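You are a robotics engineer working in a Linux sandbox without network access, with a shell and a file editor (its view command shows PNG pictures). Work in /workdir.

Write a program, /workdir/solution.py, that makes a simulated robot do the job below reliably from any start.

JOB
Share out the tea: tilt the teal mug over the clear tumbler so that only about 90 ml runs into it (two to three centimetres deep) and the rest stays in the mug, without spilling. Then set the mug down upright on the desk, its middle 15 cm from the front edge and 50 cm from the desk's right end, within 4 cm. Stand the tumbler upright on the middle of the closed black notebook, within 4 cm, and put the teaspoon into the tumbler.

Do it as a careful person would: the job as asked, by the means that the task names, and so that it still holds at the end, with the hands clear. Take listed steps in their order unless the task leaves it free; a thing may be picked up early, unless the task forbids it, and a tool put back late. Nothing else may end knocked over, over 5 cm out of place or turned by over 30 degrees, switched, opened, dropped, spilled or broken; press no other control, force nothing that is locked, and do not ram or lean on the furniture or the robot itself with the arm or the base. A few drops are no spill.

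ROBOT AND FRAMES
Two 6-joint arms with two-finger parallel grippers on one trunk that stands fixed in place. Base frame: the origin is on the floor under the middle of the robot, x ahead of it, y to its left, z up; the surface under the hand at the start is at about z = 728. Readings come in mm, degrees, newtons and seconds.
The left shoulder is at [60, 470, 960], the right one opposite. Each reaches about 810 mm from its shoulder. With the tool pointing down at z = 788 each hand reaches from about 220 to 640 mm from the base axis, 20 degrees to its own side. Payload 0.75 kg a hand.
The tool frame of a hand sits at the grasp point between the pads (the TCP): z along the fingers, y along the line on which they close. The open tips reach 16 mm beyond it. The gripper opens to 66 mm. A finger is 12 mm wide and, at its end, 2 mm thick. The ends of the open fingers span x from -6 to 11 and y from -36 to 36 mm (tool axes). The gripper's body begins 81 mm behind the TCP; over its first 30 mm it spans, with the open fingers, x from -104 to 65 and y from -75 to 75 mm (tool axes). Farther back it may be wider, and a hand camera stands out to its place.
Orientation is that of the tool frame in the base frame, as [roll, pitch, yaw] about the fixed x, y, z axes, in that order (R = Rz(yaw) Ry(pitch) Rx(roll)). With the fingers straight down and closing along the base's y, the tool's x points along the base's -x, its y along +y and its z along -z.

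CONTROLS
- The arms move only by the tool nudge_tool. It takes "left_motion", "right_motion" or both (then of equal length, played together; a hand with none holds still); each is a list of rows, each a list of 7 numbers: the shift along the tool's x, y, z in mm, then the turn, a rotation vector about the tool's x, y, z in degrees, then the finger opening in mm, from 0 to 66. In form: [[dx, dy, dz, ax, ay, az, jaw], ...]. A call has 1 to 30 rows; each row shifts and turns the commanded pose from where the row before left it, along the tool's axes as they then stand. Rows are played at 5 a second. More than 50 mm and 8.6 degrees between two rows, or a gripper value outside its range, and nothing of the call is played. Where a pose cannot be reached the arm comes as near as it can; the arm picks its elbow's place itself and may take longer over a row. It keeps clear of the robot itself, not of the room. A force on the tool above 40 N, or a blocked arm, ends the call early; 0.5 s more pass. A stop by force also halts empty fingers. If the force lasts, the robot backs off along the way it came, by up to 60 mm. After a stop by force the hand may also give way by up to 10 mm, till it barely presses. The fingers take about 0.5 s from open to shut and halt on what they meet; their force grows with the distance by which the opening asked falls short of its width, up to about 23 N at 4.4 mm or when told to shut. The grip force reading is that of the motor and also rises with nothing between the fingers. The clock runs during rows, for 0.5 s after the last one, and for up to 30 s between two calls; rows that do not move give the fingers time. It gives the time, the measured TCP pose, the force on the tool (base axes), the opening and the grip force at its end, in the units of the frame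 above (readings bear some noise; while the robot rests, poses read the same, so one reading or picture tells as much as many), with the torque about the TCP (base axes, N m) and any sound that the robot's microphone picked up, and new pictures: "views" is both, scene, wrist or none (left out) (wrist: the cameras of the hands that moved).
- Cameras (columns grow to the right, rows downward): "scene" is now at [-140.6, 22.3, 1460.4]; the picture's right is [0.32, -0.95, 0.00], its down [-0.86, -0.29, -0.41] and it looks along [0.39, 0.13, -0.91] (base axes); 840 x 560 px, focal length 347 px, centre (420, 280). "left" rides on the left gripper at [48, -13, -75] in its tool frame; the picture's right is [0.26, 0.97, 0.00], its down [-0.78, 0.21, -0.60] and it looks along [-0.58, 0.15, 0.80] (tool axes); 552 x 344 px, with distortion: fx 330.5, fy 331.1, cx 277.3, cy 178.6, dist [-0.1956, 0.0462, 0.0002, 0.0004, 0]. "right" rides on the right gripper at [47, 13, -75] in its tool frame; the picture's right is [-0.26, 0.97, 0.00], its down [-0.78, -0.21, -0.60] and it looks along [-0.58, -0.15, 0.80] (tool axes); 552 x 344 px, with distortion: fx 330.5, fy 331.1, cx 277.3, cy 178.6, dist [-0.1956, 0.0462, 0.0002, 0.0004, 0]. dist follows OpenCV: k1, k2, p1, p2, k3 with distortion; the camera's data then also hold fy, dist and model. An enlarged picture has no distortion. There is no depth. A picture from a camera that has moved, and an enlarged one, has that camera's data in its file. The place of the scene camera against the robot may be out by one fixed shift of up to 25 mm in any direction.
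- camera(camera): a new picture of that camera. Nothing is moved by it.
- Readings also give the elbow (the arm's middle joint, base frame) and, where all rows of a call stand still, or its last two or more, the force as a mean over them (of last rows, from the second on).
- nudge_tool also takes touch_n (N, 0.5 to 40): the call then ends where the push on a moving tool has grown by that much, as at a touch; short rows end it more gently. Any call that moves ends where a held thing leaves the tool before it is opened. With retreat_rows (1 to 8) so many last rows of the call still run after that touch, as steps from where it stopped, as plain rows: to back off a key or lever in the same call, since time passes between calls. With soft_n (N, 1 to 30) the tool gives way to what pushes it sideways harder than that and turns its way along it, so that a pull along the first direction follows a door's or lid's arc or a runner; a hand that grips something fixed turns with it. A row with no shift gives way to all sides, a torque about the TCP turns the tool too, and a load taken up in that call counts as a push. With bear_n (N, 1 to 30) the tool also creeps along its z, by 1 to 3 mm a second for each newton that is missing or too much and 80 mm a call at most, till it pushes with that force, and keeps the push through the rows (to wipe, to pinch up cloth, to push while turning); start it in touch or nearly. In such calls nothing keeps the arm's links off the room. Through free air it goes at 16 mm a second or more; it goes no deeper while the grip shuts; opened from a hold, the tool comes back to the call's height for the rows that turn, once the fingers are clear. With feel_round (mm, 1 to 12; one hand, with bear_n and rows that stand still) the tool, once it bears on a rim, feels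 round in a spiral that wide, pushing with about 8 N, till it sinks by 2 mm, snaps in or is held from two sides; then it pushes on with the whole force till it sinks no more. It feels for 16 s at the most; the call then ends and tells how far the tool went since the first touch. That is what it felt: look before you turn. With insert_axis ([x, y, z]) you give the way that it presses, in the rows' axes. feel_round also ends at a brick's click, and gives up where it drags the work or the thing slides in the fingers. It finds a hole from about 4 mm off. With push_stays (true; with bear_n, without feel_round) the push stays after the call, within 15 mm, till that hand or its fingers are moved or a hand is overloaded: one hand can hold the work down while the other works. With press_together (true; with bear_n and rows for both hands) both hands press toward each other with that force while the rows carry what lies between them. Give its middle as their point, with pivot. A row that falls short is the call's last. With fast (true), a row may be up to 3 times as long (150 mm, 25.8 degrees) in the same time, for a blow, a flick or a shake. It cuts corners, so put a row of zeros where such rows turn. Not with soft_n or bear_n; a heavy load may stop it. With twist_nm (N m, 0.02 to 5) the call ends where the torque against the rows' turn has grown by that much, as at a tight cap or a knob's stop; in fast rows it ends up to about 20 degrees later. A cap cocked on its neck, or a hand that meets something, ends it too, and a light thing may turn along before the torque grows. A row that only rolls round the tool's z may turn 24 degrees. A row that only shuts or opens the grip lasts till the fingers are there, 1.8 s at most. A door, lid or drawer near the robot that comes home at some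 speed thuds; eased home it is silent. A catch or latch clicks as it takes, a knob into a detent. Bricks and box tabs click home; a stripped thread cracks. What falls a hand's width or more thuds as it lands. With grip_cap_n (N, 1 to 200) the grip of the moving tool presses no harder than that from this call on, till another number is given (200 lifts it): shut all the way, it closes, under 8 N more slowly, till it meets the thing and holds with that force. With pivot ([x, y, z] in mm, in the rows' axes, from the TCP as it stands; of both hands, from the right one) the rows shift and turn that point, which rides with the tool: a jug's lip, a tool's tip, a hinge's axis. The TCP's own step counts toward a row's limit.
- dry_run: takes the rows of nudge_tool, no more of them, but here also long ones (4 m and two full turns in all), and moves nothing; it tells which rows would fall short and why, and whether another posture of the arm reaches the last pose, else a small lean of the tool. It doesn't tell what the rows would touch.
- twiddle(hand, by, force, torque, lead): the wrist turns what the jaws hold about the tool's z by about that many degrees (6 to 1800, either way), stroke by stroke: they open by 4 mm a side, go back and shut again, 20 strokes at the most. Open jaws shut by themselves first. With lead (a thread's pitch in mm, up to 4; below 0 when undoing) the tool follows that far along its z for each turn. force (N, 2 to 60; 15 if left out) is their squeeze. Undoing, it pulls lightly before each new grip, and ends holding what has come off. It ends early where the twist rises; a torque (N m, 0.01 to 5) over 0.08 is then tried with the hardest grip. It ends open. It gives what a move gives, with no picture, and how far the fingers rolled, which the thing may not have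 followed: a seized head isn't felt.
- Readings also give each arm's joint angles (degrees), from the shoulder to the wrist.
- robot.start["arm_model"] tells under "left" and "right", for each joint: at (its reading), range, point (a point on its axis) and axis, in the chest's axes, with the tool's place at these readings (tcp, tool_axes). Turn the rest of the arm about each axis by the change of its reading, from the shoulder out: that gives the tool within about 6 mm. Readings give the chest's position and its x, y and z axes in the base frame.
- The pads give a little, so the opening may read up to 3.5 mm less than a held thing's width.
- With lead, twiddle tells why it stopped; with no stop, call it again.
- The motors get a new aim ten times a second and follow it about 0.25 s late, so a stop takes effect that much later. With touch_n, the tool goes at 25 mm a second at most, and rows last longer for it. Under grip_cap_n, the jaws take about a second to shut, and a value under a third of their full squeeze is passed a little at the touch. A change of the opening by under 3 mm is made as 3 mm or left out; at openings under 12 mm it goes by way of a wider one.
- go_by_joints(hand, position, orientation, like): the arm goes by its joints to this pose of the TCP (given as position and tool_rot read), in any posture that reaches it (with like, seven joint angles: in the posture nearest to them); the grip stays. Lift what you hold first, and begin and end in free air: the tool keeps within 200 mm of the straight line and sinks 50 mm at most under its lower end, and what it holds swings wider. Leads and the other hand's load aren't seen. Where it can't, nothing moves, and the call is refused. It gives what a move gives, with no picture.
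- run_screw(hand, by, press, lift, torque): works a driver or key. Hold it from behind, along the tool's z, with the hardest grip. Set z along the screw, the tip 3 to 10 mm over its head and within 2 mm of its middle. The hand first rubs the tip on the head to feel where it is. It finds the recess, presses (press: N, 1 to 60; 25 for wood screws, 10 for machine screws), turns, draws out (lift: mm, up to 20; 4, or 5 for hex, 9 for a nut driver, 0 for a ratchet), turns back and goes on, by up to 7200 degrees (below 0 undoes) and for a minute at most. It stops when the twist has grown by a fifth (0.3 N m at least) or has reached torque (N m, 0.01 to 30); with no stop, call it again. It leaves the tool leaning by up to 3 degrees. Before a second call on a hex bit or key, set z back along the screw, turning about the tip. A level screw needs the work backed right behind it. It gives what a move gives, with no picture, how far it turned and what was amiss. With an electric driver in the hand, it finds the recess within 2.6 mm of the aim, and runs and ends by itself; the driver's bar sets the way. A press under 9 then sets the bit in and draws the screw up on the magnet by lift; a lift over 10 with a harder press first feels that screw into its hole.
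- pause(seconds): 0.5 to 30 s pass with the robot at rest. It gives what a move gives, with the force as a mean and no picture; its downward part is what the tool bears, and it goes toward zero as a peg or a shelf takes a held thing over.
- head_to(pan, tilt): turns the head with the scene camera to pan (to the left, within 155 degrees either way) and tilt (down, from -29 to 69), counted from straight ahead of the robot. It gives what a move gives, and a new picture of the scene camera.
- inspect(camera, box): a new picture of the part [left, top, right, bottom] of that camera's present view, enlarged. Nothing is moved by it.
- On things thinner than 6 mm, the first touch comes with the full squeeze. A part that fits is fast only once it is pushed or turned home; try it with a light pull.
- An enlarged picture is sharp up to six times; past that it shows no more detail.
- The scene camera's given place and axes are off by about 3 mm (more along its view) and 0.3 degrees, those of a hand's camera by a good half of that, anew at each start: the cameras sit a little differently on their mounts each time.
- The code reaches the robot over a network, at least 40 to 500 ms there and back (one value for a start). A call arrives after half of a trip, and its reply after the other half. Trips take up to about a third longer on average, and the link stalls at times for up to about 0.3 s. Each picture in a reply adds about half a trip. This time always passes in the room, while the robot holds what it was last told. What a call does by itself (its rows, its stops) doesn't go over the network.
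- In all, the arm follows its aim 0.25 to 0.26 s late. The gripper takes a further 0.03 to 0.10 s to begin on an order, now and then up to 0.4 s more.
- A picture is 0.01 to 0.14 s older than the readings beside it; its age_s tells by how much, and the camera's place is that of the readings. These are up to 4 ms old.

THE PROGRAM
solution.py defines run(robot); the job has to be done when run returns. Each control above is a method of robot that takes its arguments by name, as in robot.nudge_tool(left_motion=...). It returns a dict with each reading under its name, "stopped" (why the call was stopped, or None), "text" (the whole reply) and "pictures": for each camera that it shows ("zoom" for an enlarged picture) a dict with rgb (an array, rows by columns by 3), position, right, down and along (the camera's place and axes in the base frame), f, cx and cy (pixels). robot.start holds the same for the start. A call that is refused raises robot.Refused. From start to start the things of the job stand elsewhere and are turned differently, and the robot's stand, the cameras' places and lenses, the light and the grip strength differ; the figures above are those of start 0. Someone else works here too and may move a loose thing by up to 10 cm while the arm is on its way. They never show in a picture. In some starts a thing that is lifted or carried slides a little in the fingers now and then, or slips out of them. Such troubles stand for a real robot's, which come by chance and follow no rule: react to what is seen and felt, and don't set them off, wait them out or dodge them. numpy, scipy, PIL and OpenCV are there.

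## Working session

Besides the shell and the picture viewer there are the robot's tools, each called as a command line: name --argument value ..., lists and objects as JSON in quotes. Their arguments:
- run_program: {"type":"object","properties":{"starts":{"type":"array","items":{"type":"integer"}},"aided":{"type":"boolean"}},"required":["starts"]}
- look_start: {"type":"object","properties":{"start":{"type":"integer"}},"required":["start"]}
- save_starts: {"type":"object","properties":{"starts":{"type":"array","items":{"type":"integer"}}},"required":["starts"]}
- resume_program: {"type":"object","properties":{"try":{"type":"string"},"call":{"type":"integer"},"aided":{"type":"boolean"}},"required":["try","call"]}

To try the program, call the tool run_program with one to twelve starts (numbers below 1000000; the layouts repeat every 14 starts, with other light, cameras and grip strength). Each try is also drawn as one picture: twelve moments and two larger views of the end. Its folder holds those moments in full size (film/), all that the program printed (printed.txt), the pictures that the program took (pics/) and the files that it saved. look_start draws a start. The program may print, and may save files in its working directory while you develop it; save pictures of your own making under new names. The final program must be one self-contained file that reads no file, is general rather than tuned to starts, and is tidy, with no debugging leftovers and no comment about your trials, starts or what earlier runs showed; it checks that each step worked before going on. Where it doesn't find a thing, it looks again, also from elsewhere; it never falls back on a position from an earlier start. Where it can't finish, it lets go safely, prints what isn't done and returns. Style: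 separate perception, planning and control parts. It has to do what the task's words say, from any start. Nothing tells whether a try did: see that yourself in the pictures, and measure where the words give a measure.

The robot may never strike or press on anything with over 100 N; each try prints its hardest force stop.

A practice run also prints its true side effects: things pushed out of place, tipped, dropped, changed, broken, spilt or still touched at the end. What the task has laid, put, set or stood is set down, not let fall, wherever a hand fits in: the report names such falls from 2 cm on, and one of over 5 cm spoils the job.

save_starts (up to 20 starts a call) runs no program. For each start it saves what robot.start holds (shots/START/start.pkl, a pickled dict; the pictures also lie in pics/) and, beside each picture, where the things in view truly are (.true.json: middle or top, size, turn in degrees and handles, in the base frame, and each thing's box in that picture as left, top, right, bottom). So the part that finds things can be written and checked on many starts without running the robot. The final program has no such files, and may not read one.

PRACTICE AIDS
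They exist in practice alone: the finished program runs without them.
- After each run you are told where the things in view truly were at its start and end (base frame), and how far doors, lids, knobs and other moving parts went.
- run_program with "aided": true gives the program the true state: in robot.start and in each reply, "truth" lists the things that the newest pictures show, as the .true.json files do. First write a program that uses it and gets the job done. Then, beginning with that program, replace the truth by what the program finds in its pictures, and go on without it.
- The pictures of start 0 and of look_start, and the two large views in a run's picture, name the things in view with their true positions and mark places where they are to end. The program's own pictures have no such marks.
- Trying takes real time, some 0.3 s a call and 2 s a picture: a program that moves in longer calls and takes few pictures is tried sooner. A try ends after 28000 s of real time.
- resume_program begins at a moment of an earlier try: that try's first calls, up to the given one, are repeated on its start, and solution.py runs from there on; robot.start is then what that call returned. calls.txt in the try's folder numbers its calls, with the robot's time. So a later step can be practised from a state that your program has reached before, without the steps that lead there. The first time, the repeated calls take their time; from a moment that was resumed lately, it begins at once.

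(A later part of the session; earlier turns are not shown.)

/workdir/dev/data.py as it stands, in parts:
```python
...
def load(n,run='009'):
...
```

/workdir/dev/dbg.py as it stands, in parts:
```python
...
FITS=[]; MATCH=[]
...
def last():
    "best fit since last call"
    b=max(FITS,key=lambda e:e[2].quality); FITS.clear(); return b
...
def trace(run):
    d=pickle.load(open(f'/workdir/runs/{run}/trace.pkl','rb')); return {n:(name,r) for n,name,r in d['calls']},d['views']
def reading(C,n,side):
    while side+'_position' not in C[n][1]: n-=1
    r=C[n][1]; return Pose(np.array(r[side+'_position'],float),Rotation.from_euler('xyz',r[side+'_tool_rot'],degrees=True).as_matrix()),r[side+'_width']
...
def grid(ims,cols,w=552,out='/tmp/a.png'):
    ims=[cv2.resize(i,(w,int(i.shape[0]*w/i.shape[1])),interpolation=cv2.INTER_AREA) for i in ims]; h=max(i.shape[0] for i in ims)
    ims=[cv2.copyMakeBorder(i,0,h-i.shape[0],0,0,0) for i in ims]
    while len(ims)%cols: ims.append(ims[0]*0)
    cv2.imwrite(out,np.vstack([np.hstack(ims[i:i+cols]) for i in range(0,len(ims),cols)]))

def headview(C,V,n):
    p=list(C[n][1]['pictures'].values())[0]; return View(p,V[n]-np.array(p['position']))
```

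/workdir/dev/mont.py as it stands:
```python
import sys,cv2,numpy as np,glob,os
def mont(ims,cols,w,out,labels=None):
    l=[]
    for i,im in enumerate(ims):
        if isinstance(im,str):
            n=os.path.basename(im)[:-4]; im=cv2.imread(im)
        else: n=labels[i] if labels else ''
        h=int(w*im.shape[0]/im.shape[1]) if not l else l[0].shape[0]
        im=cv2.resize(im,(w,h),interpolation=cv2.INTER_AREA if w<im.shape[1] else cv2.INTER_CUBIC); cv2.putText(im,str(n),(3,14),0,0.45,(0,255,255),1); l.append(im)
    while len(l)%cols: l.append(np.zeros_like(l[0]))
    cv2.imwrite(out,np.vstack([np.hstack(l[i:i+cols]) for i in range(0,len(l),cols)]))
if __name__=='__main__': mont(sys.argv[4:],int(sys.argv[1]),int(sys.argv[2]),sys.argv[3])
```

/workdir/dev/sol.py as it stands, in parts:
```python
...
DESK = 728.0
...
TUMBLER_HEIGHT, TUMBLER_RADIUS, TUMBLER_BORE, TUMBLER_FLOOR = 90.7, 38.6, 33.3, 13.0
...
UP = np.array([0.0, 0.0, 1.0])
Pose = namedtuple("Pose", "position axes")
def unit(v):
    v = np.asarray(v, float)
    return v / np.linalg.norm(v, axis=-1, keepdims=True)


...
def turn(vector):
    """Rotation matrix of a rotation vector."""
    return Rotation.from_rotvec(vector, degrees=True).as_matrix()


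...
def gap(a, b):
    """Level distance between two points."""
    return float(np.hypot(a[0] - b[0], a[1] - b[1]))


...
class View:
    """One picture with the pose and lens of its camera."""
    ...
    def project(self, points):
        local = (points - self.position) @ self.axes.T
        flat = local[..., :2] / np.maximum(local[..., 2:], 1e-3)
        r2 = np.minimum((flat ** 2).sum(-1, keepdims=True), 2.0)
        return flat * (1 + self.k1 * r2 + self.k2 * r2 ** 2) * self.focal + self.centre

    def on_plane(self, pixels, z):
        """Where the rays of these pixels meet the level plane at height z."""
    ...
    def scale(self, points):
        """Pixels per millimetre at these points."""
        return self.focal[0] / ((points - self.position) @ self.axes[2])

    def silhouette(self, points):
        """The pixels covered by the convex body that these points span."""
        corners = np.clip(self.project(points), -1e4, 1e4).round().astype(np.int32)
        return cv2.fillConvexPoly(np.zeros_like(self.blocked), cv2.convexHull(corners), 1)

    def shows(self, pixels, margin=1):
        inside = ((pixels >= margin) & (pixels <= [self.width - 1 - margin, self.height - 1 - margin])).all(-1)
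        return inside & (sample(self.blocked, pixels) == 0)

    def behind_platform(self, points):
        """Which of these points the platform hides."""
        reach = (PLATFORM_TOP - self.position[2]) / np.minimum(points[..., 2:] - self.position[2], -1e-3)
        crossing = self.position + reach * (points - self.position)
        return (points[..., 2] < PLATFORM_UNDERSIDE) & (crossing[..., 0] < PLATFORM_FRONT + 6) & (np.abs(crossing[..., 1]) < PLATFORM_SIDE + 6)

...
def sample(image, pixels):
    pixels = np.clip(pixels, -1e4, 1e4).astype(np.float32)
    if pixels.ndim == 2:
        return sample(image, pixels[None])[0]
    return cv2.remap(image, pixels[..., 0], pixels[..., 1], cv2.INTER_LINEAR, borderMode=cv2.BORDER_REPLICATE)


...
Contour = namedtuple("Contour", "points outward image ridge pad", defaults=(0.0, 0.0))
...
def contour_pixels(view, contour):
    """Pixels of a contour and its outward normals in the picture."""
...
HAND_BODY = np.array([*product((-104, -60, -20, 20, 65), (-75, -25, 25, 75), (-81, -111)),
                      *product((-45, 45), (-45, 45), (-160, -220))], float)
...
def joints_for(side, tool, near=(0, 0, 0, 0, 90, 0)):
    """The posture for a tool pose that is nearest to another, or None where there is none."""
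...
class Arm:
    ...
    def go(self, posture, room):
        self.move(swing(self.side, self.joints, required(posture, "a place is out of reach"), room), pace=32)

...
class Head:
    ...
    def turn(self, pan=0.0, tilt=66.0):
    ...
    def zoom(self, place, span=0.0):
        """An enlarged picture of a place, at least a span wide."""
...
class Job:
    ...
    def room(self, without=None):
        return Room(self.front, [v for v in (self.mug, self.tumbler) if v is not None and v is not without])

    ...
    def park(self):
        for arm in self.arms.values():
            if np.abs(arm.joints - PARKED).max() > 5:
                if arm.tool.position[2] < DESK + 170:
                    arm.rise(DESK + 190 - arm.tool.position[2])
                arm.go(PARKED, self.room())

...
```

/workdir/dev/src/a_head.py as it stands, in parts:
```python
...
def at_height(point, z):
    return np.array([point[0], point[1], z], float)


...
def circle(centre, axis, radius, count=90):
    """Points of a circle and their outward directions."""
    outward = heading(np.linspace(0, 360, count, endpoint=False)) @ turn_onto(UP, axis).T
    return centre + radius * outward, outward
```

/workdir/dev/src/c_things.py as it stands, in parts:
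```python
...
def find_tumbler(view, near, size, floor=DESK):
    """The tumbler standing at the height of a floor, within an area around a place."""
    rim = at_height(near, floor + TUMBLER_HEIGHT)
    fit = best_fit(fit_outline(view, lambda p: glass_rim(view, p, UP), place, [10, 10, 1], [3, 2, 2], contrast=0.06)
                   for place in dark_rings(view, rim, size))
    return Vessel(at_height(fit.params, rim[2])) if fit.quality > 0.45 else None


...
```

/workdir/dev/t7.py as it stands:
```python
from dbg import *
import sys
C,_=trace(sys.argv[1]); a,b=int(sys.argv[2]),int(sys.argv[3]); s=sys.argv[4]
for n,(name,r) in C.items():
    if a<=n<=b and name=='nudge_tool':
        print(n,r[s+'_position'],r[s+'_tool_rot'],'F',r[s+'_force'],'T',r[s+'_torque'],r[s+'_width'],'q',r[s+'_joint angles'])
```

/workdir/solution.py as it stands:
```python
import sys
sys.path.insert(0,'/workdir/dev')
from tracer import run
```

```bash
cd /workdir/runs; f(){ grep -v " n=2 " | cut -c1-190 | sed 's/ not\[.*tea\[/ tea[/'; }; awk '/^put_spoon/{p=1} p' 016_start2/log.txt | f | head -50; echo; awk '/^move_tumbler/{p=1} p' 016_start4/log.txt | f | head -60
```

```text
put_spoon [99] mug[354.0, -281.0, 775.0]/-148.0/0 tum[378.0, 137.0, 787.0]/150.0/0 tea[364.0, 315.0, 735.0]/103.0/0
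  [100] find_spoon: [365.3 313.2 728. ] yaw 102 q=0.91 m=0.88 pic=100
  choose teaspoon 12 left face 102 lean -0
take_spoon [101] mug[354.0, -281.0, 775.0]/-148.0/0 tum[378.0, 137.0, 787.0]/150.0/0 tea[364.0, 315.0, 735.0]/103.0/0
  [102] l n=27 at [376.8 246.8 814. ] err [-0.6 -7.7  0. ] w=66.0 t=201
  [103] find_spoon: [360.3 299.2 728. ] yaw 105 q=0.80 m=0.84 pic=103
  [104] l n=8 at [367.1 264.2 773.2] err [-2.4 -1.3 -0.8] w=50.0 t=204
  [105] find_spoon: None q=0.00 m=0.00 pic=105
MISHAP in take_spoon the teaspoon is not where it was
MISHAP in put_spoon the teaspoon is not where it was
recover [105] mug[354.0, -281.0, 775.0]/-148.0/0 tum[378.0, 137.0, 787.0]/150.0/0 tea[416.0, 292.0, 735.0]/94.0/18
  [106] l n=16 at [367.6 269.1 918.7] err [0.5 4.9 0.7] w=50.0 t=209
  [107] l n=28 at [ 290.5  521.3 1048.8] err [-2.1  1.9 -0.3] w=50.0 t=215
  [109] find_mug: rim[ 369.8 -269.4  824. ] tilt 0.0@0 h-147 q=0.87 pic=109
  [110] find_tumbler: rim[378.  136.1 831.7] tilt 0.0@0 hNone q=0.54 pic=110
  [111] find_notebook: [380.  137.6 741. ] yaw 170 q=0.49 m=0.75 pic=111
put_spoon [111] mug[354.0, -281.0, 775.0]/-148.0/0 tum[378.0, 137.0, 787.0]/150.0/0 tea[416.0, 292.0, 735.0]/94.0/18
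  [112] find_spoon: [420.2 292.2 728. ] yaw 91 q=0.83 m=0.69 pic=112
  choose teaspoon 10 left face 91 lean -0
take_spoon [113] mug[354.0, -281.0, 775.0]/-148.0/0 tum[378.0, 137.0, 787.0]/150.0/0 tea[416.0, 292.0, 735.0]/94.0/18
  [114] l n=25 at [418.6 224.9 813.8] err [-2.5 -7.3 -0.2] w=66.0 t=234
  [115] find_spoon: [412.2 280.3 728. ] yaw 94 q=0.78 m=0.76 pic=115
  [116] l n=8 at [412.8 242.  774.5] err [-2.  -3.4  0.5] w=50.0 t=237
  [119] find_spoon: [414.4 282.1 728. ] yaw 95 q=0.68 m=0.73 pic=119
  [120] l n=4 at [418.8 245.1 757.8] err [ 1.6 -2.1  2.8] w=32.0 t=241
  [128] l n=3 at [416.7 249.3 745.6] err [-0.7  0.3  1.1] w=7.1 t=251
  [129] l n=13 at [415.3 251.5 853.7] err [-1.4  2.2 -1.9] w=6.8 t=254
  grip [-35.   0.  16.] [  0.    0.  -57.3] drift [ -5.9 -10.1   0. ]
  [130] l n=28 at [364.5 127.2 957.1] err [-2.4  2.2 -0.7] w=6.8 t=260
  grip [-35.   0.  16.] [  0.    0.  -57.3] drift [ -5.9 -10.1   0. ]
  [131] find_held_spoon: [-17.   1.   0.] q=0.00 pic=131
  [131] find_tumbler: rim[378.2 136.1 831.7] tilt 0.0@0 hNone q=0.57 pic=131
  [132] l n=5 at [383.8 124.6 957.3] err [-0.1  0.6 -0.5] w=6.8 t=263
  [133] l n=20 at [388.5 126.7 863.9] err [ 0.5 -1.3  3.1] w=6.8 t=267
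  [135] l n=3 at [386.2 129.1 856.7] err [-0.1  2.2 -3.6] w=32.3 t=270
  [136] l n=7 at [421.3 163.2 890.3] err [ 1.  -0.4  1.4] w=32.3 t=272
recover [136] mug[354.0, -281.0, 775.0]/-148.0/0 tum[378.0, 137.0, 787.0]/150.0/0 tea[371.0, 125.0, 810.0]/72.0/101
  [137] l n=4 at [421.9 163.4 917. ] err [ 0.6  0.2 -1. ] w=32.3 t=274
  [138] l n=29 at [ 288.1  522.2 1049.2] err [-4.5  2.8  0.1] w=32.3 t=280
  [140] find_mug: rim[ 369.8 -269.4  824. ] tilt 0.0@0 h-147 q=0.85 pic=140
  [141] find_tumbler: None q=0.44 pic=141
  [142] find_tumbler: None q=0.32 pic=142
  [143] find_tumbler: None q=0.41 pic=143
  [144] find_tumbler: None q=0.34 pic=144
  [145] find_tumbler: None q=0.39 pic=145
  [146] find_tumbler: rim[ 533.4 -232.8  818.7] tilt 0.0@0 hNone q=0.49 pic=146
  [147] find_tumbler: None q=0.36 pic=147
  [148] l n=18 at [ 291.2  221.9 1012.9] err [-2.7 -2.5 -0.1] w=32.3 t=290
  [150] l n=18 at [ 290.8  518.8 1049.5] err [-1.8 -0.6  0.4] w=32.3 t=295
  [150] find_tumbler: None q=0.40 pic=149

move_tumbler [63] mug[358.0, -277.0, 775.0]/174.0/0 tum[286.0, -134.0, 774.0]/113.0/0 tea[308.0, 350.0, 735.0]/-27.0/0
  choose tumbler 10 left face 15 lean 35
take_vessel [63] mug[358.0, -277.0, 775.0]/174.0/0 tum[286.0, -134.0, 774.0]/113.0/0 tea[308.0, 350.0, 735.0]/-27.0/0
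  [64] l n=20 at [ 465.5  192.2 1030.9] err [-5.7 -8.  -5.2] w=40.1 t=130
  [65] l n=20 at [ 321.4 -122.1  871.1] err [ 0.  -0.1 -2.6] w=40.1 t=135
  [66] find_rim: rim[ 281.9 -135.5  813.7] tilt 2.9@-65 hNone q=0.62 pic=66
  [67] l n=7 at [ 317.  -126.7  837. ] err [-0.  -0.6  1.3] w=40.1 t=138
  [68] find_rim: rim[ 281.5 -135.2  813.4] tilt 1.9@37 hNone q=0.69 pic=68
  [69] l n=6 at [ 317.  -125.2  806.7] err [0.4 0.6 1.3] w=40.1 t=140
  [70] find_rim: rim[ 281.7 -134.5  813.9] tilt 5.8@48 hNone q=0.83 pic=70
  [71] l n=3 at [ 319.  -126.3  802.4] err [ 2.1 -1.2  8.5] w=39.9 t=142
  [72] l n=3 at [ 318.9 -126.2  801.9] err [ 2.  -1.1  8. ] w=39.9 t=144
  [73] l n=3 at [ 318.7 -127.4  801.7] err [ 1.8 -2.3  7.8] w=39.9 t=145
  [74] l n=3 at [ 315.1 -128.3  797.9] err [-4.3 -0.5 -3.4] w=12.3 t=146
  [75] l n=8 at [ 313.8 -119.3  834.4] err [ -1.3   9.  -26.5] w=2.7 t=149
  [76] l n=4 at [ 314.7 -126.6  853. ] err [-0.4  1.7 -7.9] w=2.5 t=150
  [77] find_held_rim: rim[ 281.8 -140.8  845.6] tilt 14.9@117 hNone q=0.95 pic=77
  grip [36.   0.   6.5] [ -5.  -19.8 -53.5] drift [-4.5 -3.1 -4.8]
  [78] l n=22 at [422.1 119.5 894.3] err [-0.2 -1.4  6.1] w=2.7 t=156
  [79] find_held_rim: rim[385.1 107.8 874.4] tilt 15.4@89 hNone q=0.71 pic=79
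  grip [37.4  0.  22.5] [  0.1  -6.7 -56.9] drift [-4.5 -3.1 -4.8]
  [80] find_notebook: [387.8 111.6 741. ] yaw 90 q=0.68 m=0.71 pic=80
stand [80] mug[358.0, -277.0, 775.0]/174.0/0 tum[387.0, 109.0, 841.0]/127.0/4 tea[308.0, 350.0, 735.0]/-27.0/0
  [81] l n=6 at [419.  119.  868.8] err [-0.2  0.9  4.4] w=2.7 t=160
  [91] l n=3 at [423.6 115.8 853. ] err [ 1.6 -0.8  3.1] w=39.5 t=172
  [92] l n=9 at [423.5 116.7 927.2] err [-0.1  0.9 -0.8] w=39.5 t=175
recover [92] mug[358.0, -277.0, 775.0]/174.0/0 tum[383.0, 137.0, 787.0]/135.0/0 tea[308.0, 350.0, 735.0]/-27.0/0
  [93] l n=29 at [ 289.5  522.  1051.7] err [-3.1  2.6  2.6] w=39.5 t=182
  [95] find_mug: rim[ 376.2 -275.9  824. ] tilt 0.0@0 h177 q=0.88 pic=95
  [96] find_tumbler: rim[383.1 137.1 831.7] tilt 0.0@0 hNone q=0.70 pic=96
  [97] find_notebook: [387.6 111.6 741. ] yaw 90 q=0.64 m=0.69 pic=97
move_tumbler [97] mug[358.0, -277.0, 775.0]/174.0/0 tum[383.0, 137.0, 787.0]/135.0/0 tea[308.0, 350.0, 735.0]/-27.0/0
  choose tumbler 10 left face 0 lean -0
take_vessel [97] mug[358.0, -277.0, 775.0]/174.0/0 tum[383.0, 137.0, 787.0]/135.0/0 tea[308.0, 350.0, 735.0]/-27.0/0
  [98] l n=27 at [412.8 129.1 883.8] err [-6.7 -8.  -2.9] w=39.5 t=191
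  [99] find_rim: rim[384.4 139.2 830.2] tilt 5.5@-10 hNone q=0.64 pic=99
  [100] l n=7 at [420.4 137.  852.8] err [-0.4 -2.2  0.6] w=39.5 t=194
  [101] find_rim: rim[382.8 139.2 829.6] tilt 5.6@-32 hNone q=0.64 pic=101
  [102] l n=6 at [418.2 140.  823.2] err [-1.   0.8  1.6] w=39.5 t=196
  [103] find_rim: rim[381.7 138.8 830.4] tilt 3.9@-41 hNone q=0.82 pic=103
  [104] l n=3 at [417.6 139.5 811.5] err [-0.5  0.7  1.1] w=39.5 t=198
  [105] l n=3 at [417.7 139.8 810.3] err [-0.   0.6 -0.1] w=3.8 t=200
  [106] l n=8 at [415.4 142.2 866.3] err [-2.3  2.4 -7. ] w=3.6 t=202
  [107] find_held_rim: rim[376.9 140.1 880.3] tilt 3.6@128 hNone q=0.67 pic=107
  grip [ 38.1   0.  -15.4] [ -2.3   3.9 -57.1] drift [-1.3  1.6 -1.3]
  [108] l n=5 at [425.8 121.7 870.4] err [1.4 0.3 4.1] w=3.6 t=204
  [109] find_held_rim: rim[389.5 111.6 888. ] tilt 3.7@-72 hNone q=0.72 pic=109
  grip [ 37.7   0.  -17.4] [ -2.1  -0.1 -57.3] drift [-1.3  1.6 -1.3]
  [110] find_notebook: [387.8 111.6 741. ] yaw 90 q=0.65 m=0.73 pic=110
stand [110] mug[358.0, -277.0, 775.0]/174.0/0 tum[390.0, 112.0, 848.0]/147.0/4 tea[308.0, 350.0, 735.0]/-27.0/0
  [111] l n=8 at [422.4 123.  828.7] err [-0.3  0.   0.7] w=3.6 t=208
  [121] l n=3 at [423.4 122.8 810.6] err [-0.2 -0.4  0.7] w=39.7 t=221
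  [122] l n=9 at [423.3 123.5 886. ] err [-0.1  0.7  0.4] w=39.7 t=223
recover [122] mug[358.0, -277.0, 775.0]/174.0/0 tum[388.0, 112.0, 787.0]/149.0/0 tea[308.0, 350.0, 735.0]/-27.0/0
  [123] l n=5 at [424.7 123.1 919.8] err [ 1.4 -0.4  1.8] w=39.7 t=225
  [124] l n=29 at [ 288.2  520.6 1048.3] err [-4.4  1.2 -0.8] w=39.7 t=232
  [126] find_mug: rim[ 376.2 -275.9  824. ] tilt 0.0@0 h177 q=0.88 pic=126
  [127] find_tumbler: rim[387.9 112.  831.7] tilt 0.0@0 hNone q=0.71 pic=127
  [128] find_notebook: [387.6 111.5 741. ] yaw 90 q=0.65 m=0.70 pic=128
put_spoon [128] mug[358.0, -277.0, 775.0]/174.0/0 tum[388.0, 112.0, 787.0]/149.0/0 tea[308.0, 350.0, 735.0]/-27.0/0
```

```bash
cd /workdir/dev; cat > t12.py <<'E'
from dbg import *
C,V=trace('016_start2'); C2,V2=trace('016_start4'); C3,V3=trace('016_start9')
def im(C,n): return list(C[n][1]['pictures'].values())[0]['rgb'][:,:,::-1].copy()
grid([im(C,110),im(C,141),im(C3,46),im(C2,70),im(C2,77),im(C3,52)],3,560)
E
python t12.py && echo ok; python t7.py 016_start4 69 76 left
```

```text
ok
69 [317.0, -125.2, 806.7] [179.9, -35.1, -75.1] F [2.2, -6.6, 4.5] T [0.35, 0.14, -0.1] 40.1 q [64.8, 50.0, 0.0, 67.2, 12.7, 28.7, 160.2]
71 [319.0, -126.3, 802.4] [179.9, -35.8, -74.4] F [-4.0, 7.9, 8.4] T [-0.03, 0.01, -0.03] 39.9 q [64.8, 50.5, 0.0, 67.4, 12.6, 27.2, 161.0]
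72 [318.9, -126.2, 801.9] [179.7, -35.5, -74.2] F [-6.7, 14.9, 12.0] T [0.0, 0.35, 0.1] 39.9 q [64.8, 50.7, 0.0, 67.0, 12.4, 27.7, 161.2]
73 [318.7, -127.4, 801.7] [179.7, -35.9, -74.5] F [1.9, -0.2, 16.5] T [0.69, 0.68, -0.05] 39.9 q [64.7, 50.8, 0.0, 67.0, 13.2, 27.3, 160.2]
74 [315.1, -128.3, 797.9] [180.0, -35.7, -75.2] F [1.8, -3.4, 14.9] T [0.82, 0.6, -0.05] 12.3 q [65.1, 51.1, 0.0, 67.0, 13.0, 27.2, 160.1]
75 [313.8, -119.3, 834.4] [-179.5, -32.3, -76.0] F [-1.6, 3.5, -9.0] T [-0.26, -0.16, 0.11] 2.7 q [65.0, 47.1, 0.0, 66.0, 9.3, 35.3, 163.0]
76 [314.7, -126.6, 853.0] [179.6, -35.2, -74.8] F [4.9, -9.9, -10.7] T [0.51, -0.05, -0.11] 2.5 q [65.0, 45.7, 0.0, 66.0, 10.9, 34.0, 162.9]
```

View /tmp/a.png

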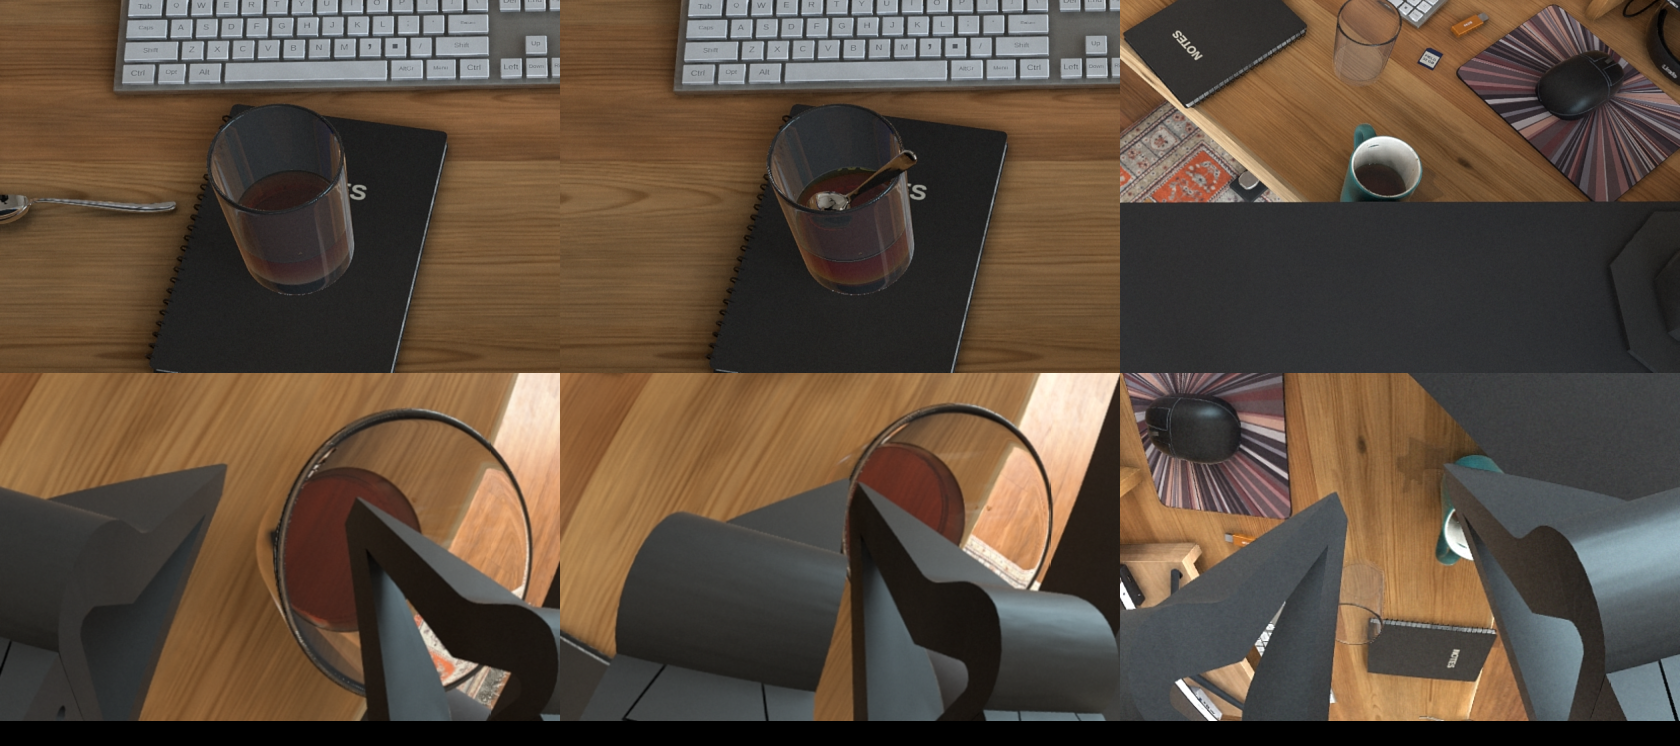

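```bash
cd /workdir/dev; cat > mkset.py <<'E'
"collect head zoom pictures with truth"
from dbg import *
S=[]
for d in sorted(glob.glob('/workdir/runs/*/trace.pkl')):
    run=d.split('/')[-2]; C,V=trace(run)
    for n,(name,r) in C.items():
        if name=='inspect' and n in V and r.get('truth'):
            T={t['name']:t for t in r['truth'] if t['name'] in('mug','tumbler','notebook','teaspoon')}
            S.append(dict(run=run,n=n,pic=r['pictures']['zoom'],pos=V[n],T=T))
pickle.dump(S,open('/tmp/zooms.pkl','wb')); print(len(S))
E
python mkset.py; cat > t13.py <<'E'
from dbg import *
S=pickle.load(open('/tmp/zooms.pkl','rb')); rng=np.random.default_rng(0)
pos=[];neg=[]
for s in S[::2]:
    v=View(s['pic'],s['pos']-np.array(s['pic']['position']))
    t=s['T'].get('tumbler')
    if t and t['tilt']<2 and t['centre'][2]<790:
        c=np.array(t['centre'],float); fl=DESK+13*(c[2]>780); rim=at_height(c,fl+TUMBLER_HEIGHT)
        if v.shows(v.project(circle(rim,UP,40)[0])).mean()>0.9:
            FITS.clear(); find_tumbler(v,rim,(70,70),fl); e=last()
            pos.append((round(e[2].quality,2),round(gap(e[2].params,rim),1),s['run'],s['n'],fl>DESK,round(float(v.scale(rim)),1)))
    for _ in range(2):
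        p=v.on_plane(rng.uniform([100,100],[v.width-100,v.height-100]),DESK+TUMBLER_HEIGHT)
        if t and gap(p,t['centre'])<110 or p[0]<215: continue
        FITS.clear(); find_tumbler(v,p,(70,70)); e=last(); neg.append((round(e[2].quality,2),s['run'],s['n'],e[2].params.round()))
pos.sort(); neg.sort(key=lambda x:-x[0])
print(len(pos),len(neg)); 
for p in pos[:16]: print(p)
print(np.percentile([p[0] for p in neg],[50,75,90,97])*100)
for p in neg[:10]: print(p)
E
time python t13.py
```

```text
462
154 296
(np.float64(0.37), 0.7, '015_start1', 98, np.True_, 1.4)
(np.float64(0.37), 0.8, '015_start1', 133, np.True_, 1.3)
(np.float64(0.37), 2.0, '016_start2', 163, np.True_, 1.4)
(np.float64(0.39), 1.0, '016_start2', 99, np.True_, 1.4)
(np.float64(0.42), 1.1, '016_start2', 111, np.True_, 1.4)
(np.float64(0.44), 2.0, '015_start0', 36, np.False_, 2.6)
(np.float64(0.46), 0.8, '015_start1', 126, np.True_, 2.7)
(np.float64(0.46), 1.0, '015_start2', 98, np.True_, 1.3)
(np.float64(0.46), 1.0, '016_start2', 141, np.True_, 2.6)
(np.float64(0.47), 0.6, '015_start2', 197, np.True_, 2.6)
(np.float64(0.47), 0.7, '015_start2', 221, np.True_, 1.4)
(np.float64(0.47), 0.9, '015_start2', 120, np.True_, 1.3)
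(np.float64(0.47), 1.1, '015_start2', 143, np.True_, 1.3)
(np.float64(0.47), 1.1, '015_start2', 209, np.True_, 1.3)
(np.float64(0.47), 1.6, '014_start0', 32, np.False_, 2.6)
(np.float64(0.48), 0.6, '015_start2', 108, np.True_, 2.6)
[18. 22. 29. 36.]
(np.float64(0.41), '014_start1', 6, array([ 577., -275.,  818.]))
(np.float64(0.37), '014_start3', 17, array([ 476., -371.,  818.]))
(np.float64(0.37), '014_start3', 17, array([ 476., -371.,  818.]))
(np.float64(0.37), '015_start1', 6, array([ 472., -421.,  818.]))
(np.float64(0.37), '016_start3', 70, array([ 475., -371.,  818.]))
(np.float64(0.37), '016_start9', 118, array([ 226., -389.,  818.]))
(np.float64(0.36), '015_start2', 173, array([ 433., -373.,  818.]))
(np.float64(0.36), '016_start2', 147, array([ 539., -234.,  818.]))
(np.float64(0.36), '016_start3', 206, array([ 475., -371.,  818.]))
(np.float64(0.36), '016_start9', 154, array([ 398., -361.,  818.]))
real	0m14.834s
user	0m14.496s
sys	0m0.524s
```

```bash
cd /workdir/dev; cat > t14.py <<'E'
from dbg import *
from scipy.ndimage import gaussian_filter1d as gf
S=pickle.load(open('/tmp/zooms.pkl','rb')); rng=np.random.default_rng(0)
def feats(v,rim):
    out={}
    pts,o=circle(rim,UP,TUMBLER_RADIUS,180)
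    px,nm=contour_pixels(v,Contour(pts,o,None)); sc=v.scale(rim)
    ok=v.shows(px,3)&~v.behind_platform(pts)
    off=np.arange(-16,17)*0.25
    P=sample(v.light,px[:,None]+off[None,:,None]*sc*nm[:,None])
    for sg in (0.01,2,4):
        Q=gf(P,sg,axis=0,mode='wrap')
        for d in(8,12):
            R=np.max([np.minimum(Q[:,16+k-d],Q[:,16+k+d])-Q[:,16+k] for k in(-2,-1,0,1,2)],0)
            R2=np.max([(Q[:,16+k-d]+Q[:,16+k+d])/2-Q[:,16+k] for k in(-2,-1,0,1,2)],0)
            for th in(0.03,0.06):
                out[f's{sg} d{d} min>{th}']=((R>th)&ok).sum()/max(ok.sum(),72)
                out[f's{sg} d{d} mean>{th}']=((R2>th)&ok).sum()/max(ok.sum(),72)
            out[f's{sg} d{d} signed']=(np.clip(R2/0.08,-1,1)*ok).sum()/max(ok.sum(),72)
    return out
pos=[];neg=[]
for s in S[::2]:
    v=View(s['pic'],s['pos']-np.array(s['pic']['position']))
    t=s['T'].get('tumbler')
    if t and t['tilt']<2 and t['centre'][2]<790:
        c=np.array(t['centre'],float); fl=DESK+13*(c[2]>780); rim=at_height(c,fl+TUMBLER_HEIGHT)
        if v.shows(v.project(circle(rim,UP,40)[0])).mean()>0.9:
            FITS.clear(); find_tumbler(v,rim,(70,70),fl); e=last()
            pos.append(dict(feats(v,e[2].params),q=e[2].quality))
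    for _ in range(4):
        p=v.on_plane(rng.uniform([100,100],[v.width-100,v.height-100]),DESK+TUMBLER_HEIGHT)
        if t and gap(p,t['centre'])<110 or p[0]<215: continue
        FITS.clear(); find_tumbler(v,p,(70,70)); e=last(); neg.append(dict(feats(v,e[2].params),q=e[2].quality))
np.set_printoptions(precision=2)
for k in pos[0]:
    print(k.ljust(22),np.percentile([p[k] for p in pos],[0,3,10,50]),np.percentile([p[k] for p in neg],[50,90,99,100]))
E
time python t14.py
```

```text
s0.01 d8 min>0.03      [0.51 0.56 0.57 0.93] [0.3  0.42 0.51 0.57]
s0.01 d8 mean>0.03     [0.62 0.69 0.73 0.98] [0.44 0.6  0.73 0.81]
s0.01 d8 min>0.06      [0.43 0.51 0.55 0.92] [0.21 0.34 0.45 0.53]
s0.01 d8 mean>0.06     [0.58 0.65 0.69 0.96] [0.31 0.52 0.65 0.77]
s0.01 d8 signed        [0.56 0.6  0.64 0.97] [0.32 0.45 0.62 0.67]
s0.01 d12 min>0.03     [0.37 0.47 0.53 0.89] [0.31 0.44 0.58 0.65]
s0.01 d12 mean>0.03    [0.63 0.67 0.69 0.97] [0.46 0.64 0.79 0.82]
s0.01 d12 min>0.06     [0.32 0.43 0.5  0.87] [0.23 0.39 0.53 0.58]
s0.01 d12 mean>0.06    [0.61 0.63 0.65 0.96] [0.33 0.57 0.69 0.79]
s0.01 d12 signed       [0.43 0.48 0.55 0.96] [0.3  0.46 0.65 0.71]
s2 d8 min>0.03         [0.5  0.55 0.57 0.95] [0.21 0.36 0.46 0.54]
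s2 d8 mean>0.03        [0.64 0.7  0.74 0.99] [0.29 0.55 0.68 0.82]
s2 d8 min>0.06         [0.44 0.5  0.54 0.93] [0.17 0.31 0.41 0.52]
s2 d8 mean>0.06        [0.62 0.67 0.7  0.97] [0.22 0.48 0.61 0.76]
s2 d8 signed           [0.55 0.61 0.65 0.98] [0.25 0.42 0.61 0.72]
s2 d12 min>0.03        [0.35 0.44 0.51 0.89] [0.23 0.42 0.55 0.61]
s2 d12 mean>0.03       [0.64 0.66 0.69 0.99] [0.33 0.6  0.72 0.82]
s2 d12 min>0.06        [0.29 0.42 0.49 0.86] [0.18 0.37 0.5  0.53]
s2 d12 mean>0.06       [0.61 0.63 0.65 0.97] [0.25 0.53 0.67 0.79]
s2 d12 signed          [0.42 0.5  0.54 0.98] [0.25 0.44 0.65 0.7 ]
s4 d8 min>0.03         [0.48 0.56 0.58 0.97] [0.2  0.37 0.49 0.58]
s4 d8 mean>0.03        [0.69 0.74 0.76 1.  ] [0.29 0.56 0.7  0.83]
s4 d8 min>0.06         [0.41 0.5  0.54 0.94] [0.16 0.3  0.39 0.51]
s4 d8 mean>0.06        [0.68 0.71 0.72 0.99] [0.22 0.46 0.6  0.81]
s4 d8 signed           [0.56 0.64 0.68 0.99] [0.26 0.47 0.64 0.72]
s4 d12 min>0.03        [0.34 0.45 0.52 0.91] [0.22 0.43 0.54 0.58]
s4 d12 mean>0.03       [0.66 0.7  0.72 1.  ] [0.31 0.61 0.74 0.82]
s4 d12 min>0.06        [0.29 0.41 0.48 0.88] [0.17 0.37 0.45 0.54]
s4 d12 mean>0.06       [0.62 0.65 0.68 0.98] [0.24 0.52 0.65 0.79]
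s4 d12 signed          [0.44 0.55 0.59 0.99] [0.27 0.5  0.69 0.7 ]
q                      [0.37 0.44 0.48 0.83] [0.17 0.27 0.38 0.42]
real	0m29.975s
user	0m29.111s
sys	0m1.009s
```

```bash
cd /workdir/dev; cat > t15.py <<'E'
from dbg import *
ims=[]
for run,n,side in [('016_start3',34,'right'),('016_start3',97,'right'),('016_start3',40,'right'),('015_start0',36,'right'),('016_start2',131,'left'),('016_start4',33,'right')]:
    C,V=trace(run)
    while C[n][0]!='inspect': n+=1
    v=headview(C,V,n); t,w=reading(C,n,side)
    im=v.rgb[:,:,::-1].astype(np.uint8).copy()
    parts=[HAND_BODY[:40],HAND_BODY[40:],np.array([*product((30,65),(-5,30),(-60,-95))])*[1,1 if side=='right' else -1,1],np.array([[0,0,16],*product((-20,20),(-35,35),[-60])])]
    for P,col in zip(parts,[(0,0,255),(0,255,255),(0,255,0),(255,0,255)]):
        m=v.silhouette(t.position+P@t.axes.T); c,_=cv2.findContours(m,cv2.RETR_LIST,cv2.CHAIN_APPROX_SIMPLE); cv2.drawContours(im,c,-1,col,2)
    ims.append(np.clip((im/255.)**0.7*255,0,255).astype(np.uint8))
grid(ims,3,560)
E
python t15.py && echo ok
```

```text
ok
```

View /tmp/a.png

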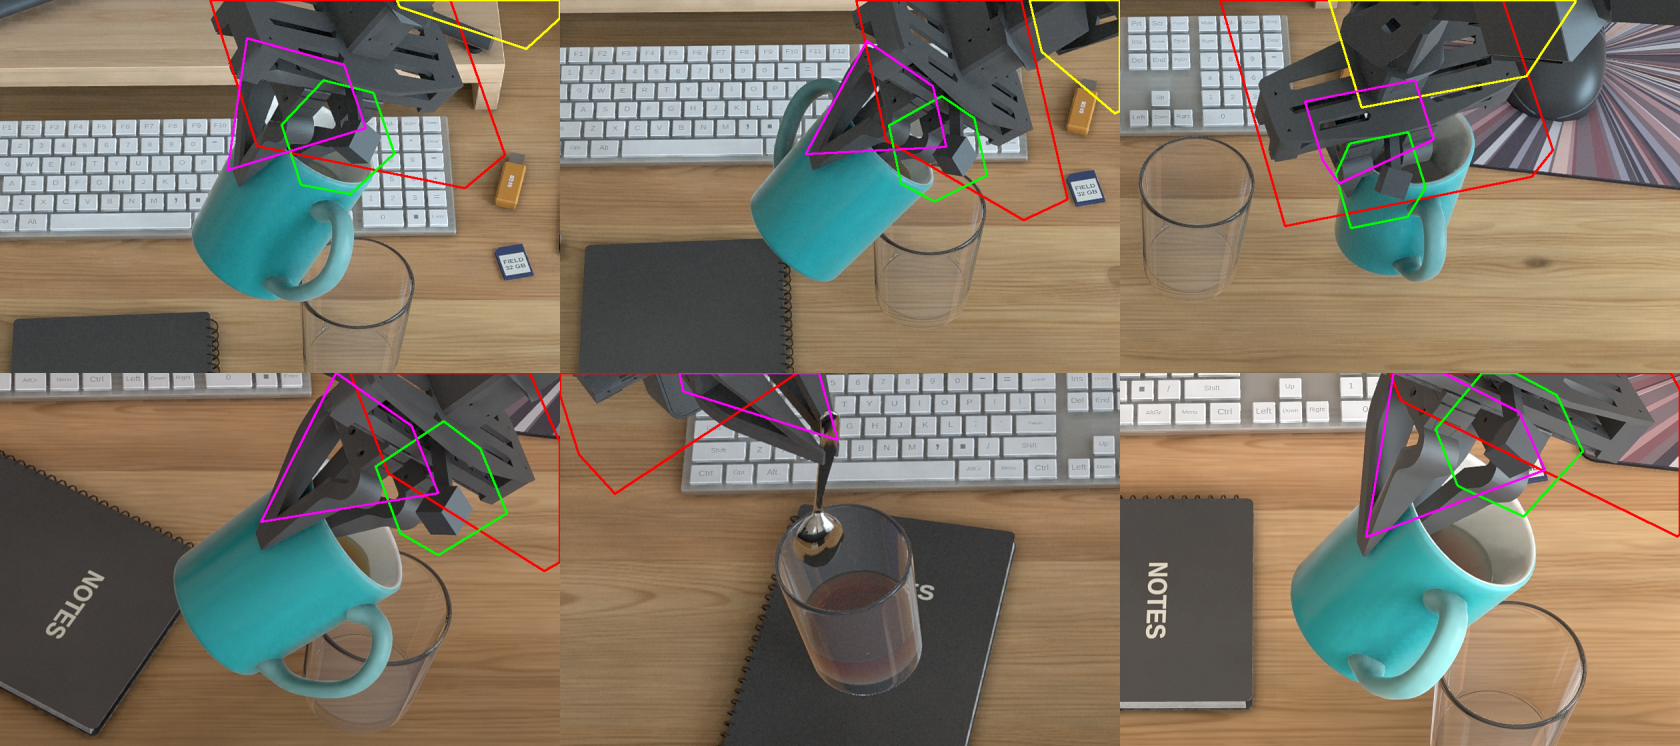

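```bash
cd /workdir/dev; cat t6.py; time python t6.py 2>&1 | cut -c1-220
```

```text
from dbg import *
import sys
from multiprocessing import Pool
L=pickle.load(open('layouts.pkl','rb')); eye=np.array([-130,0,1460.])
np.set_printoptions(precision=0)
def desc(g):
    t=compose(g.frame,g.grip); return f"{g.side[0]} f{bearing(g.frame.axes[:,0]):4.0f} l{np.degrees(np.arcsin(-t.axes[2,0])):3.0f} e{joints_for(g.side,t)[2]:3.0f}"
def one(a):
    i,seed=a; T=L[i]; rng=np.random.default_rng(seed*100+i)
    def P(k):
        c=np.array(T[k]['centre'],float)
        return c+(rng.uniform(40,100)*heading(rng.uniform(0,360)) if seed and k==mv else 0)
    mv=rng.choice(['mug','tumbler','notebook','teaspoon'])
    t0=time.time(); m=T['mug']; mug=Vessel(at_height(P('mug')-19*heading(m['yaw']),824),UP,m['yaw']); tum=Vessel(at_height(P('tumbler'),818.7))
    G=T['desk front']['yaw']; d=np.array(T['desk front']['top']); front=Edge(d+130*heading(G-90),G-90); goal=d+20*heading(G+90)+170*heading(G)
    s=f"{i:2} {mv[:3] if seed else ''} d{gap(mug.rim,tum.rim):.0f}"
    if gap(mug.rim,tum.rim)<85 or Room(front).distance(np.array([mug.rim,tum.rim]))<70: return None
    room=Room(front,[tum]); g=(pour_grasps(mug,tum,goal,35,room,eye) or [None])[0]
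    if g is None: return s+' MUG none'
    q=joints_for(g.side,moved(compose(g.frame,g.grip),120*UP)); c,f,way=pour_way(g.side,q,g.grip,tum,35,room,eye)
    pq=track(g.side,[compose(pour_frame(tum,f,t),g.grip) for t in np.linspace(43,85,8)],way[-1])
    ho=wrap(mug.handle-bearing(g.frame.axes[:,0])); r=set_down_way(g.side,way[-1],g.grip,mug_spots(goal,ho,room),room,120)
    if r is None: return s+' SET none'
    c2,fr,w2=r
    s+=f" MUG {desc(g)} pour {c:.1f} f{f} e{way[:,2].min():.0f}/{pq[:,2].min():.0f} set {c2:.1f} {gap(fr.position,goal):.0f}"
    mug2=Vessel(fr.position,UP,bearing(fr.axes[:,0])+ho); room=Room(front,[mug2]); nb=at_height(P('notebook'),741+90.7)
    spots=[(0,upright(nb,a)) for a in range(0,360,15)]; g=(transfer_grasps(tum,spots,room,55) or [None])[0]
    if g:
        q=joints_for(g.side,moved(compose(g.frame,g.grip),55*UP)); c,fr,w=set_down_way(g.side,q,g.grip,spots,room,55); s+=f" | TUM {desc(g)} {c:.1f} e{w[:,2].min():.0f}"
    else: s+=' | TUM none'
    tum2=Vessel(nb); room=Room(front,[mug2,tum2]); sp=Flat(at_height(P('teaspoon'),DESK),T['teaspoon']['yaw']); g=(spoon_grasps(sp,tum2,room,eye) or [None])[0]
    if g:
        q=joints_for(g.side,moved(compose(g.frame,g.grip),110*UP)); c,f,sl,w=spoon_way(g.side,q,g.grip,tum2,room,eye); t=compose(spoon_frame(tum2,f,sl),g.grip)
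        s+=f" | SP {desc(g)} in {c:.1f} f{f} s{sl} e{w[:,2].min():.0f} clr{room.clearance(t,False):.0f}"
    else: s+=' | SP none'
    return s+f' {time.time()-t0:.0f}s'
if __name__=='__main__':
    seeds=[int(a) for a in sys.argv[1:]] or [0]
    for s in Pool(2).imap(one,[(i,s) for s in seeds for i in L]):
        if s: print(s,flush=True)
 0  d155 MUG r f 157 l-15 e107 pour 0.7 f90 e87/99 set 0.0 10 | TUM r f  90 l-25 e 86 0.2 e55 | SP l f-180 l 10 e117 in 0.0 f45 s76 e57 clr47 4s
 1  d184 MUG r f -30 l-15 e112 pour 0.5 f90 e76/76 set 0.0 10 | TUM r f  45 l-15 e 76 0.8 e51 | SP l f-111 l 10 e115 in 0.0 f45 s76 e64 clr47 4s
 2  d192 MUG r f   2 l-15 e122 pour 0.6 f100 e70/70 set 0.0 10 | TUM l f 120 l  0 e 69 0.0 e66 | SP l f 103 l  0 e117 in 0.0 f45 s76 e81 clr39 4s
 3  d142 MUG r f  86 l 15 e 92 pour 0.8 f110 e65/65 set 0.0 10 | TUM l f  60 l-25 e 63 0.0 e61 | SP l f -56 l 10 e116 in 0.0 f45 s76 e73 clr47 5s
 4  d136 MUG r f 175 l-15 e110 pour 0.7 f90 e85/99 set 0.0 10 | TUM r f  75 l-35 e 85 1.0 e49 | SP l f -27 l-10 e137 in 0.1 f45 s68 e77 clr29 6s
 5  d174 MUG r f -24 l-15 e 99 pour 0.6 f90 e80/80 set 0.0 10 | TUM l f  45 l-25 e 67 0.0 e65 | SP l f -66 l-10 e138 in 0.1 f45 s68 e78 clr29 5s
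 6  d152 MUG r f  93 l-15 e 95 pour 0.6 f90 e67/68 set 0.0 10 | TUM l f  90 l-15 e 72 0.0 e70 | SP l f-107 l 10 e137 in 0.0 f45 s76 e69 clr47 4s
 7  d228 MUG r f  53 l  0 e117 pour 0.7 f100 e74/74 set 0.0 10 | TUM l f  60 l-15 e 71 0.0 e68 | SP l f  -7 l  0 e127 in 0.0 f30 s76 e95 clr39 4s
 8  d124 MUG r f-118 l-15 e100 pour 0.6 f90 e69/97 set 0.0 10 | TUM r f  75 l-35 e 81 0.4 e57 | SP l f  68 l 10 e111 in 0.0 f60 s76 e71 clr47 5s
 9  d164 MUG r f 111 l-15 e110 pour 0.5 f80 e73/73 set 0.1 10 | TUM r f-165 l-35 e 75 0.2 e64 | SP l f 135 l-20 e 46 in 0.5 f90 s60 e43 clr17 4s
10  d191 MUG r f  29 l-15 e105 pour 0.6 f90 e79/79 set 0.0 10 | TUM l f  15 l-25 e 69 0.0 e67 | SP l f -72 l 10 e122 in 0.0 f45 s76 e72 clr47 5s
11  d175 MUG r f  -8 l-15 e125 pour 0.6 f100 e68/68 set 0.0 10 | TUM l f 105 l  0 e 71 0.0 e68 | SP l f  77 l 10 e127 in 0.0 f45 s76 e76 clr47 5s
12  d199 MUG r f  -9 l 15 e 97 pour 0.8 f120 e65/65 set 0.0 10 | TUM l f 105 l  0 e 72 0.0 e69 | SP l f 129 l 20 e128 in 0.0 f30 s76 e92 clr57 4s
13  d133 MUG r f -69 l-15 e119 pour 0.6 f100 e56/74 set 0.0 10 | TUM l f 165 l 15 e 71 0.0 e68 | SP l f-136 l 10 e120 in 0.0 f45 s76 e64 clr47 5s
real	0m32.905s
user	1m2.764s
sys	0m0.093s
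```

```bash
cd /workdir/dev; cat > exp5.py <<'E'
from sol import *
import pickle
def run(robot):
    job=Job(robot); job.park(); job.head.turn(); arm=job.arms['right']; out=[]
    p=np.array([330,-150,1000.]); s=unit(p-job.head.position); z=unit(np.cross(np.cross(s,[0.3,1,-0.3]),s))
    for ax in (np.stack([np.cross(s,z),s,z],1),np.stack([np.cross(-s,z),-s,z],1),np.stack([s,np.cross(z,s),z],1),np.stack([-s,np.cross(z,-s),z],1)):
        q=joints_for('right',Pose(p,ax),arm.joints)
        if q is None: print('no'); continue
        arm.opening=0; arm.go(q,job.room()); v=job.head.zoom(p-40*z); out.append((v.rgb,v.position,v.axes,v.focal,v.centre,arm.tool.position,arm.tool.axes))
    pickle.dump(out,open('finger.pkl','wb'))
E
printf "import sys\nsys.path.insert(0,'/workdir/dev')\nfrom exp5 import run\n" > ../solution.py
```

```text
(no output)
```

run_program --starts '[0]' --aided true

```text
start 0: the program ran to its end; ended at 64 s after 16 calls; force stops 0; side effects: none; picture: runs/017_start0/film.png
truly, at the start (base frame, mm): mug middle [378.0, -285.0, 775.0], turned -93.0 degrees; tumbler middle [289.0, -140.0, 774.0], turned -37.0 degrees; desk front top [335.0, -100.0, 728.0], turned -90.0 degrees; notebook middle [371.0, 76.0, 734.0], turned 149.0 degrees; teaspoon middle [320.0, 323.0, 735.0], turned -180.0 degrees; memory card middle [496.0, -168.0, 729.0], turned -78.0 degrees; monitor power button middle [671.0, -215.0, 868.0], slid to -0.0 (shut 0.0, open 2.0); enter key middle [534.0, -110.0, 736.0], slid to -0.0 (shut 0.0, open 2.0); keypad point key middle [534.0, -92.0, 736.0], slid to -0.0 (shut 0.0, open 2.0); usb stick middle [579.0, -172.0, 732.0], turned -105.0 degrees; keypad three key middle [552.0, -92.0, 738.0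], slid to -0.0 (shut 0.0, open 2.0); wireless mouse middle [595.0, -338.0, 752.0], turned -104.0 degrees; keypad zero key middle [533.0, -66.0, 736.0], slid to -0.0 (shut 0.0, open 2.0); keypad plus key middle [571.0, -109.0, 739.0], slid to -0.0 (shut 0.0, open 2.0); keypad two key middle [552.0, -74.0, 738.0], slid to -0.0 (shut 0.0, open 2.0); keypad six key middle [571.0, -91.0, 739.0], slid to -0.0 (shut 0.0, open 2.0)
truly, at the end (base frame, mm): mug middle [378.0, -285.0, 775.0], turned -93.0 degrees; tumbler middle [289.0, -140.0, 774.0], turned -37.0 degrees; desk front top [335.0, -100.0, 728.0], turned -90.0 degrees; notebook middle [371.0, 76.0, 734.0], turned 149.0 degrees; teaspoon middle [320.0, 323.0, 735.0], turned -180.0 degrees; memory card middle [496.0, -168.0, 729.0], turned -78.0 degrees; enter key middle [534.0, -110.0, 736.0], slid to -0.0 (shut 0.0, open 2.0); keypad point key middle [534.0, -92.0, 736.0], slid to -0.0 (shut 0.0, open 2.0); keypad zero key middle [533.0, -66.0, 736.0], slid to -0.0 (shut 0.0, open 2.0); keypad equals key middle [553.0, -109.0, 738.0], slid to -0.0 (shut 0.0, open 2.0); keypad three key middle [552.0, -92.0, 738.0], slid to -0.0 (shut 0.0, open 2.0); right key middle [533.0, -34.0, 736.0], slid to -0.0 (shut 0.0, open 2.0); keypad two key middle [552.0, -74.0, 738.0], slid to -0.0 (shut 0.0, open 2.0); keypad one key middle [552.0, -56.0, 738.0], slid to -0.0 (shut 0.0, open 2.0); down key middle [532.0, -16.0, 736.0], slid to -0.0 (shut 0.0, open 2.0); keypad plus key middle [571.0, -109.0, 739.0], slid to -0.0 (shut 0.0, open 2.0)
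truly, parts that move: monitor power button slides from 0 (shut) to 2 (open) mm: -0 at the start, -0 to -0 on the way, -0 at the end; enter key slides from 0 (shut) to 2 (open) mm: -0 at the start, -0 to -0 on the way, -0 at the end; keypad point key slides from 0 (shut) to 2 (open) mm: -0 at the start, -0 to -0 on the way, -0 at the end; keypad three key slides from 0 (shut) to 2 (open) mm: -0 at the start, -0 to -0 on the way, -0 at the end; keypad zero key slides from 0 (shut) to 2 (open) mm: -0 at the start, -0 to -0 on the way, -0 at the end; keypad plus key slides from 0 (shut) to 2 (open) mm: -0 at the start, -0 to -0 on the way, -0 at the end; keypad two key slides from 0 (shut) to 2 (open) mm: -0 at the start, -0 to -0 on the way, -0 at the end; keypad six key slides from 0 (shut) to 2 (open) mm: -0 at the start, -0 to -0 on the way, -0 at the end
```

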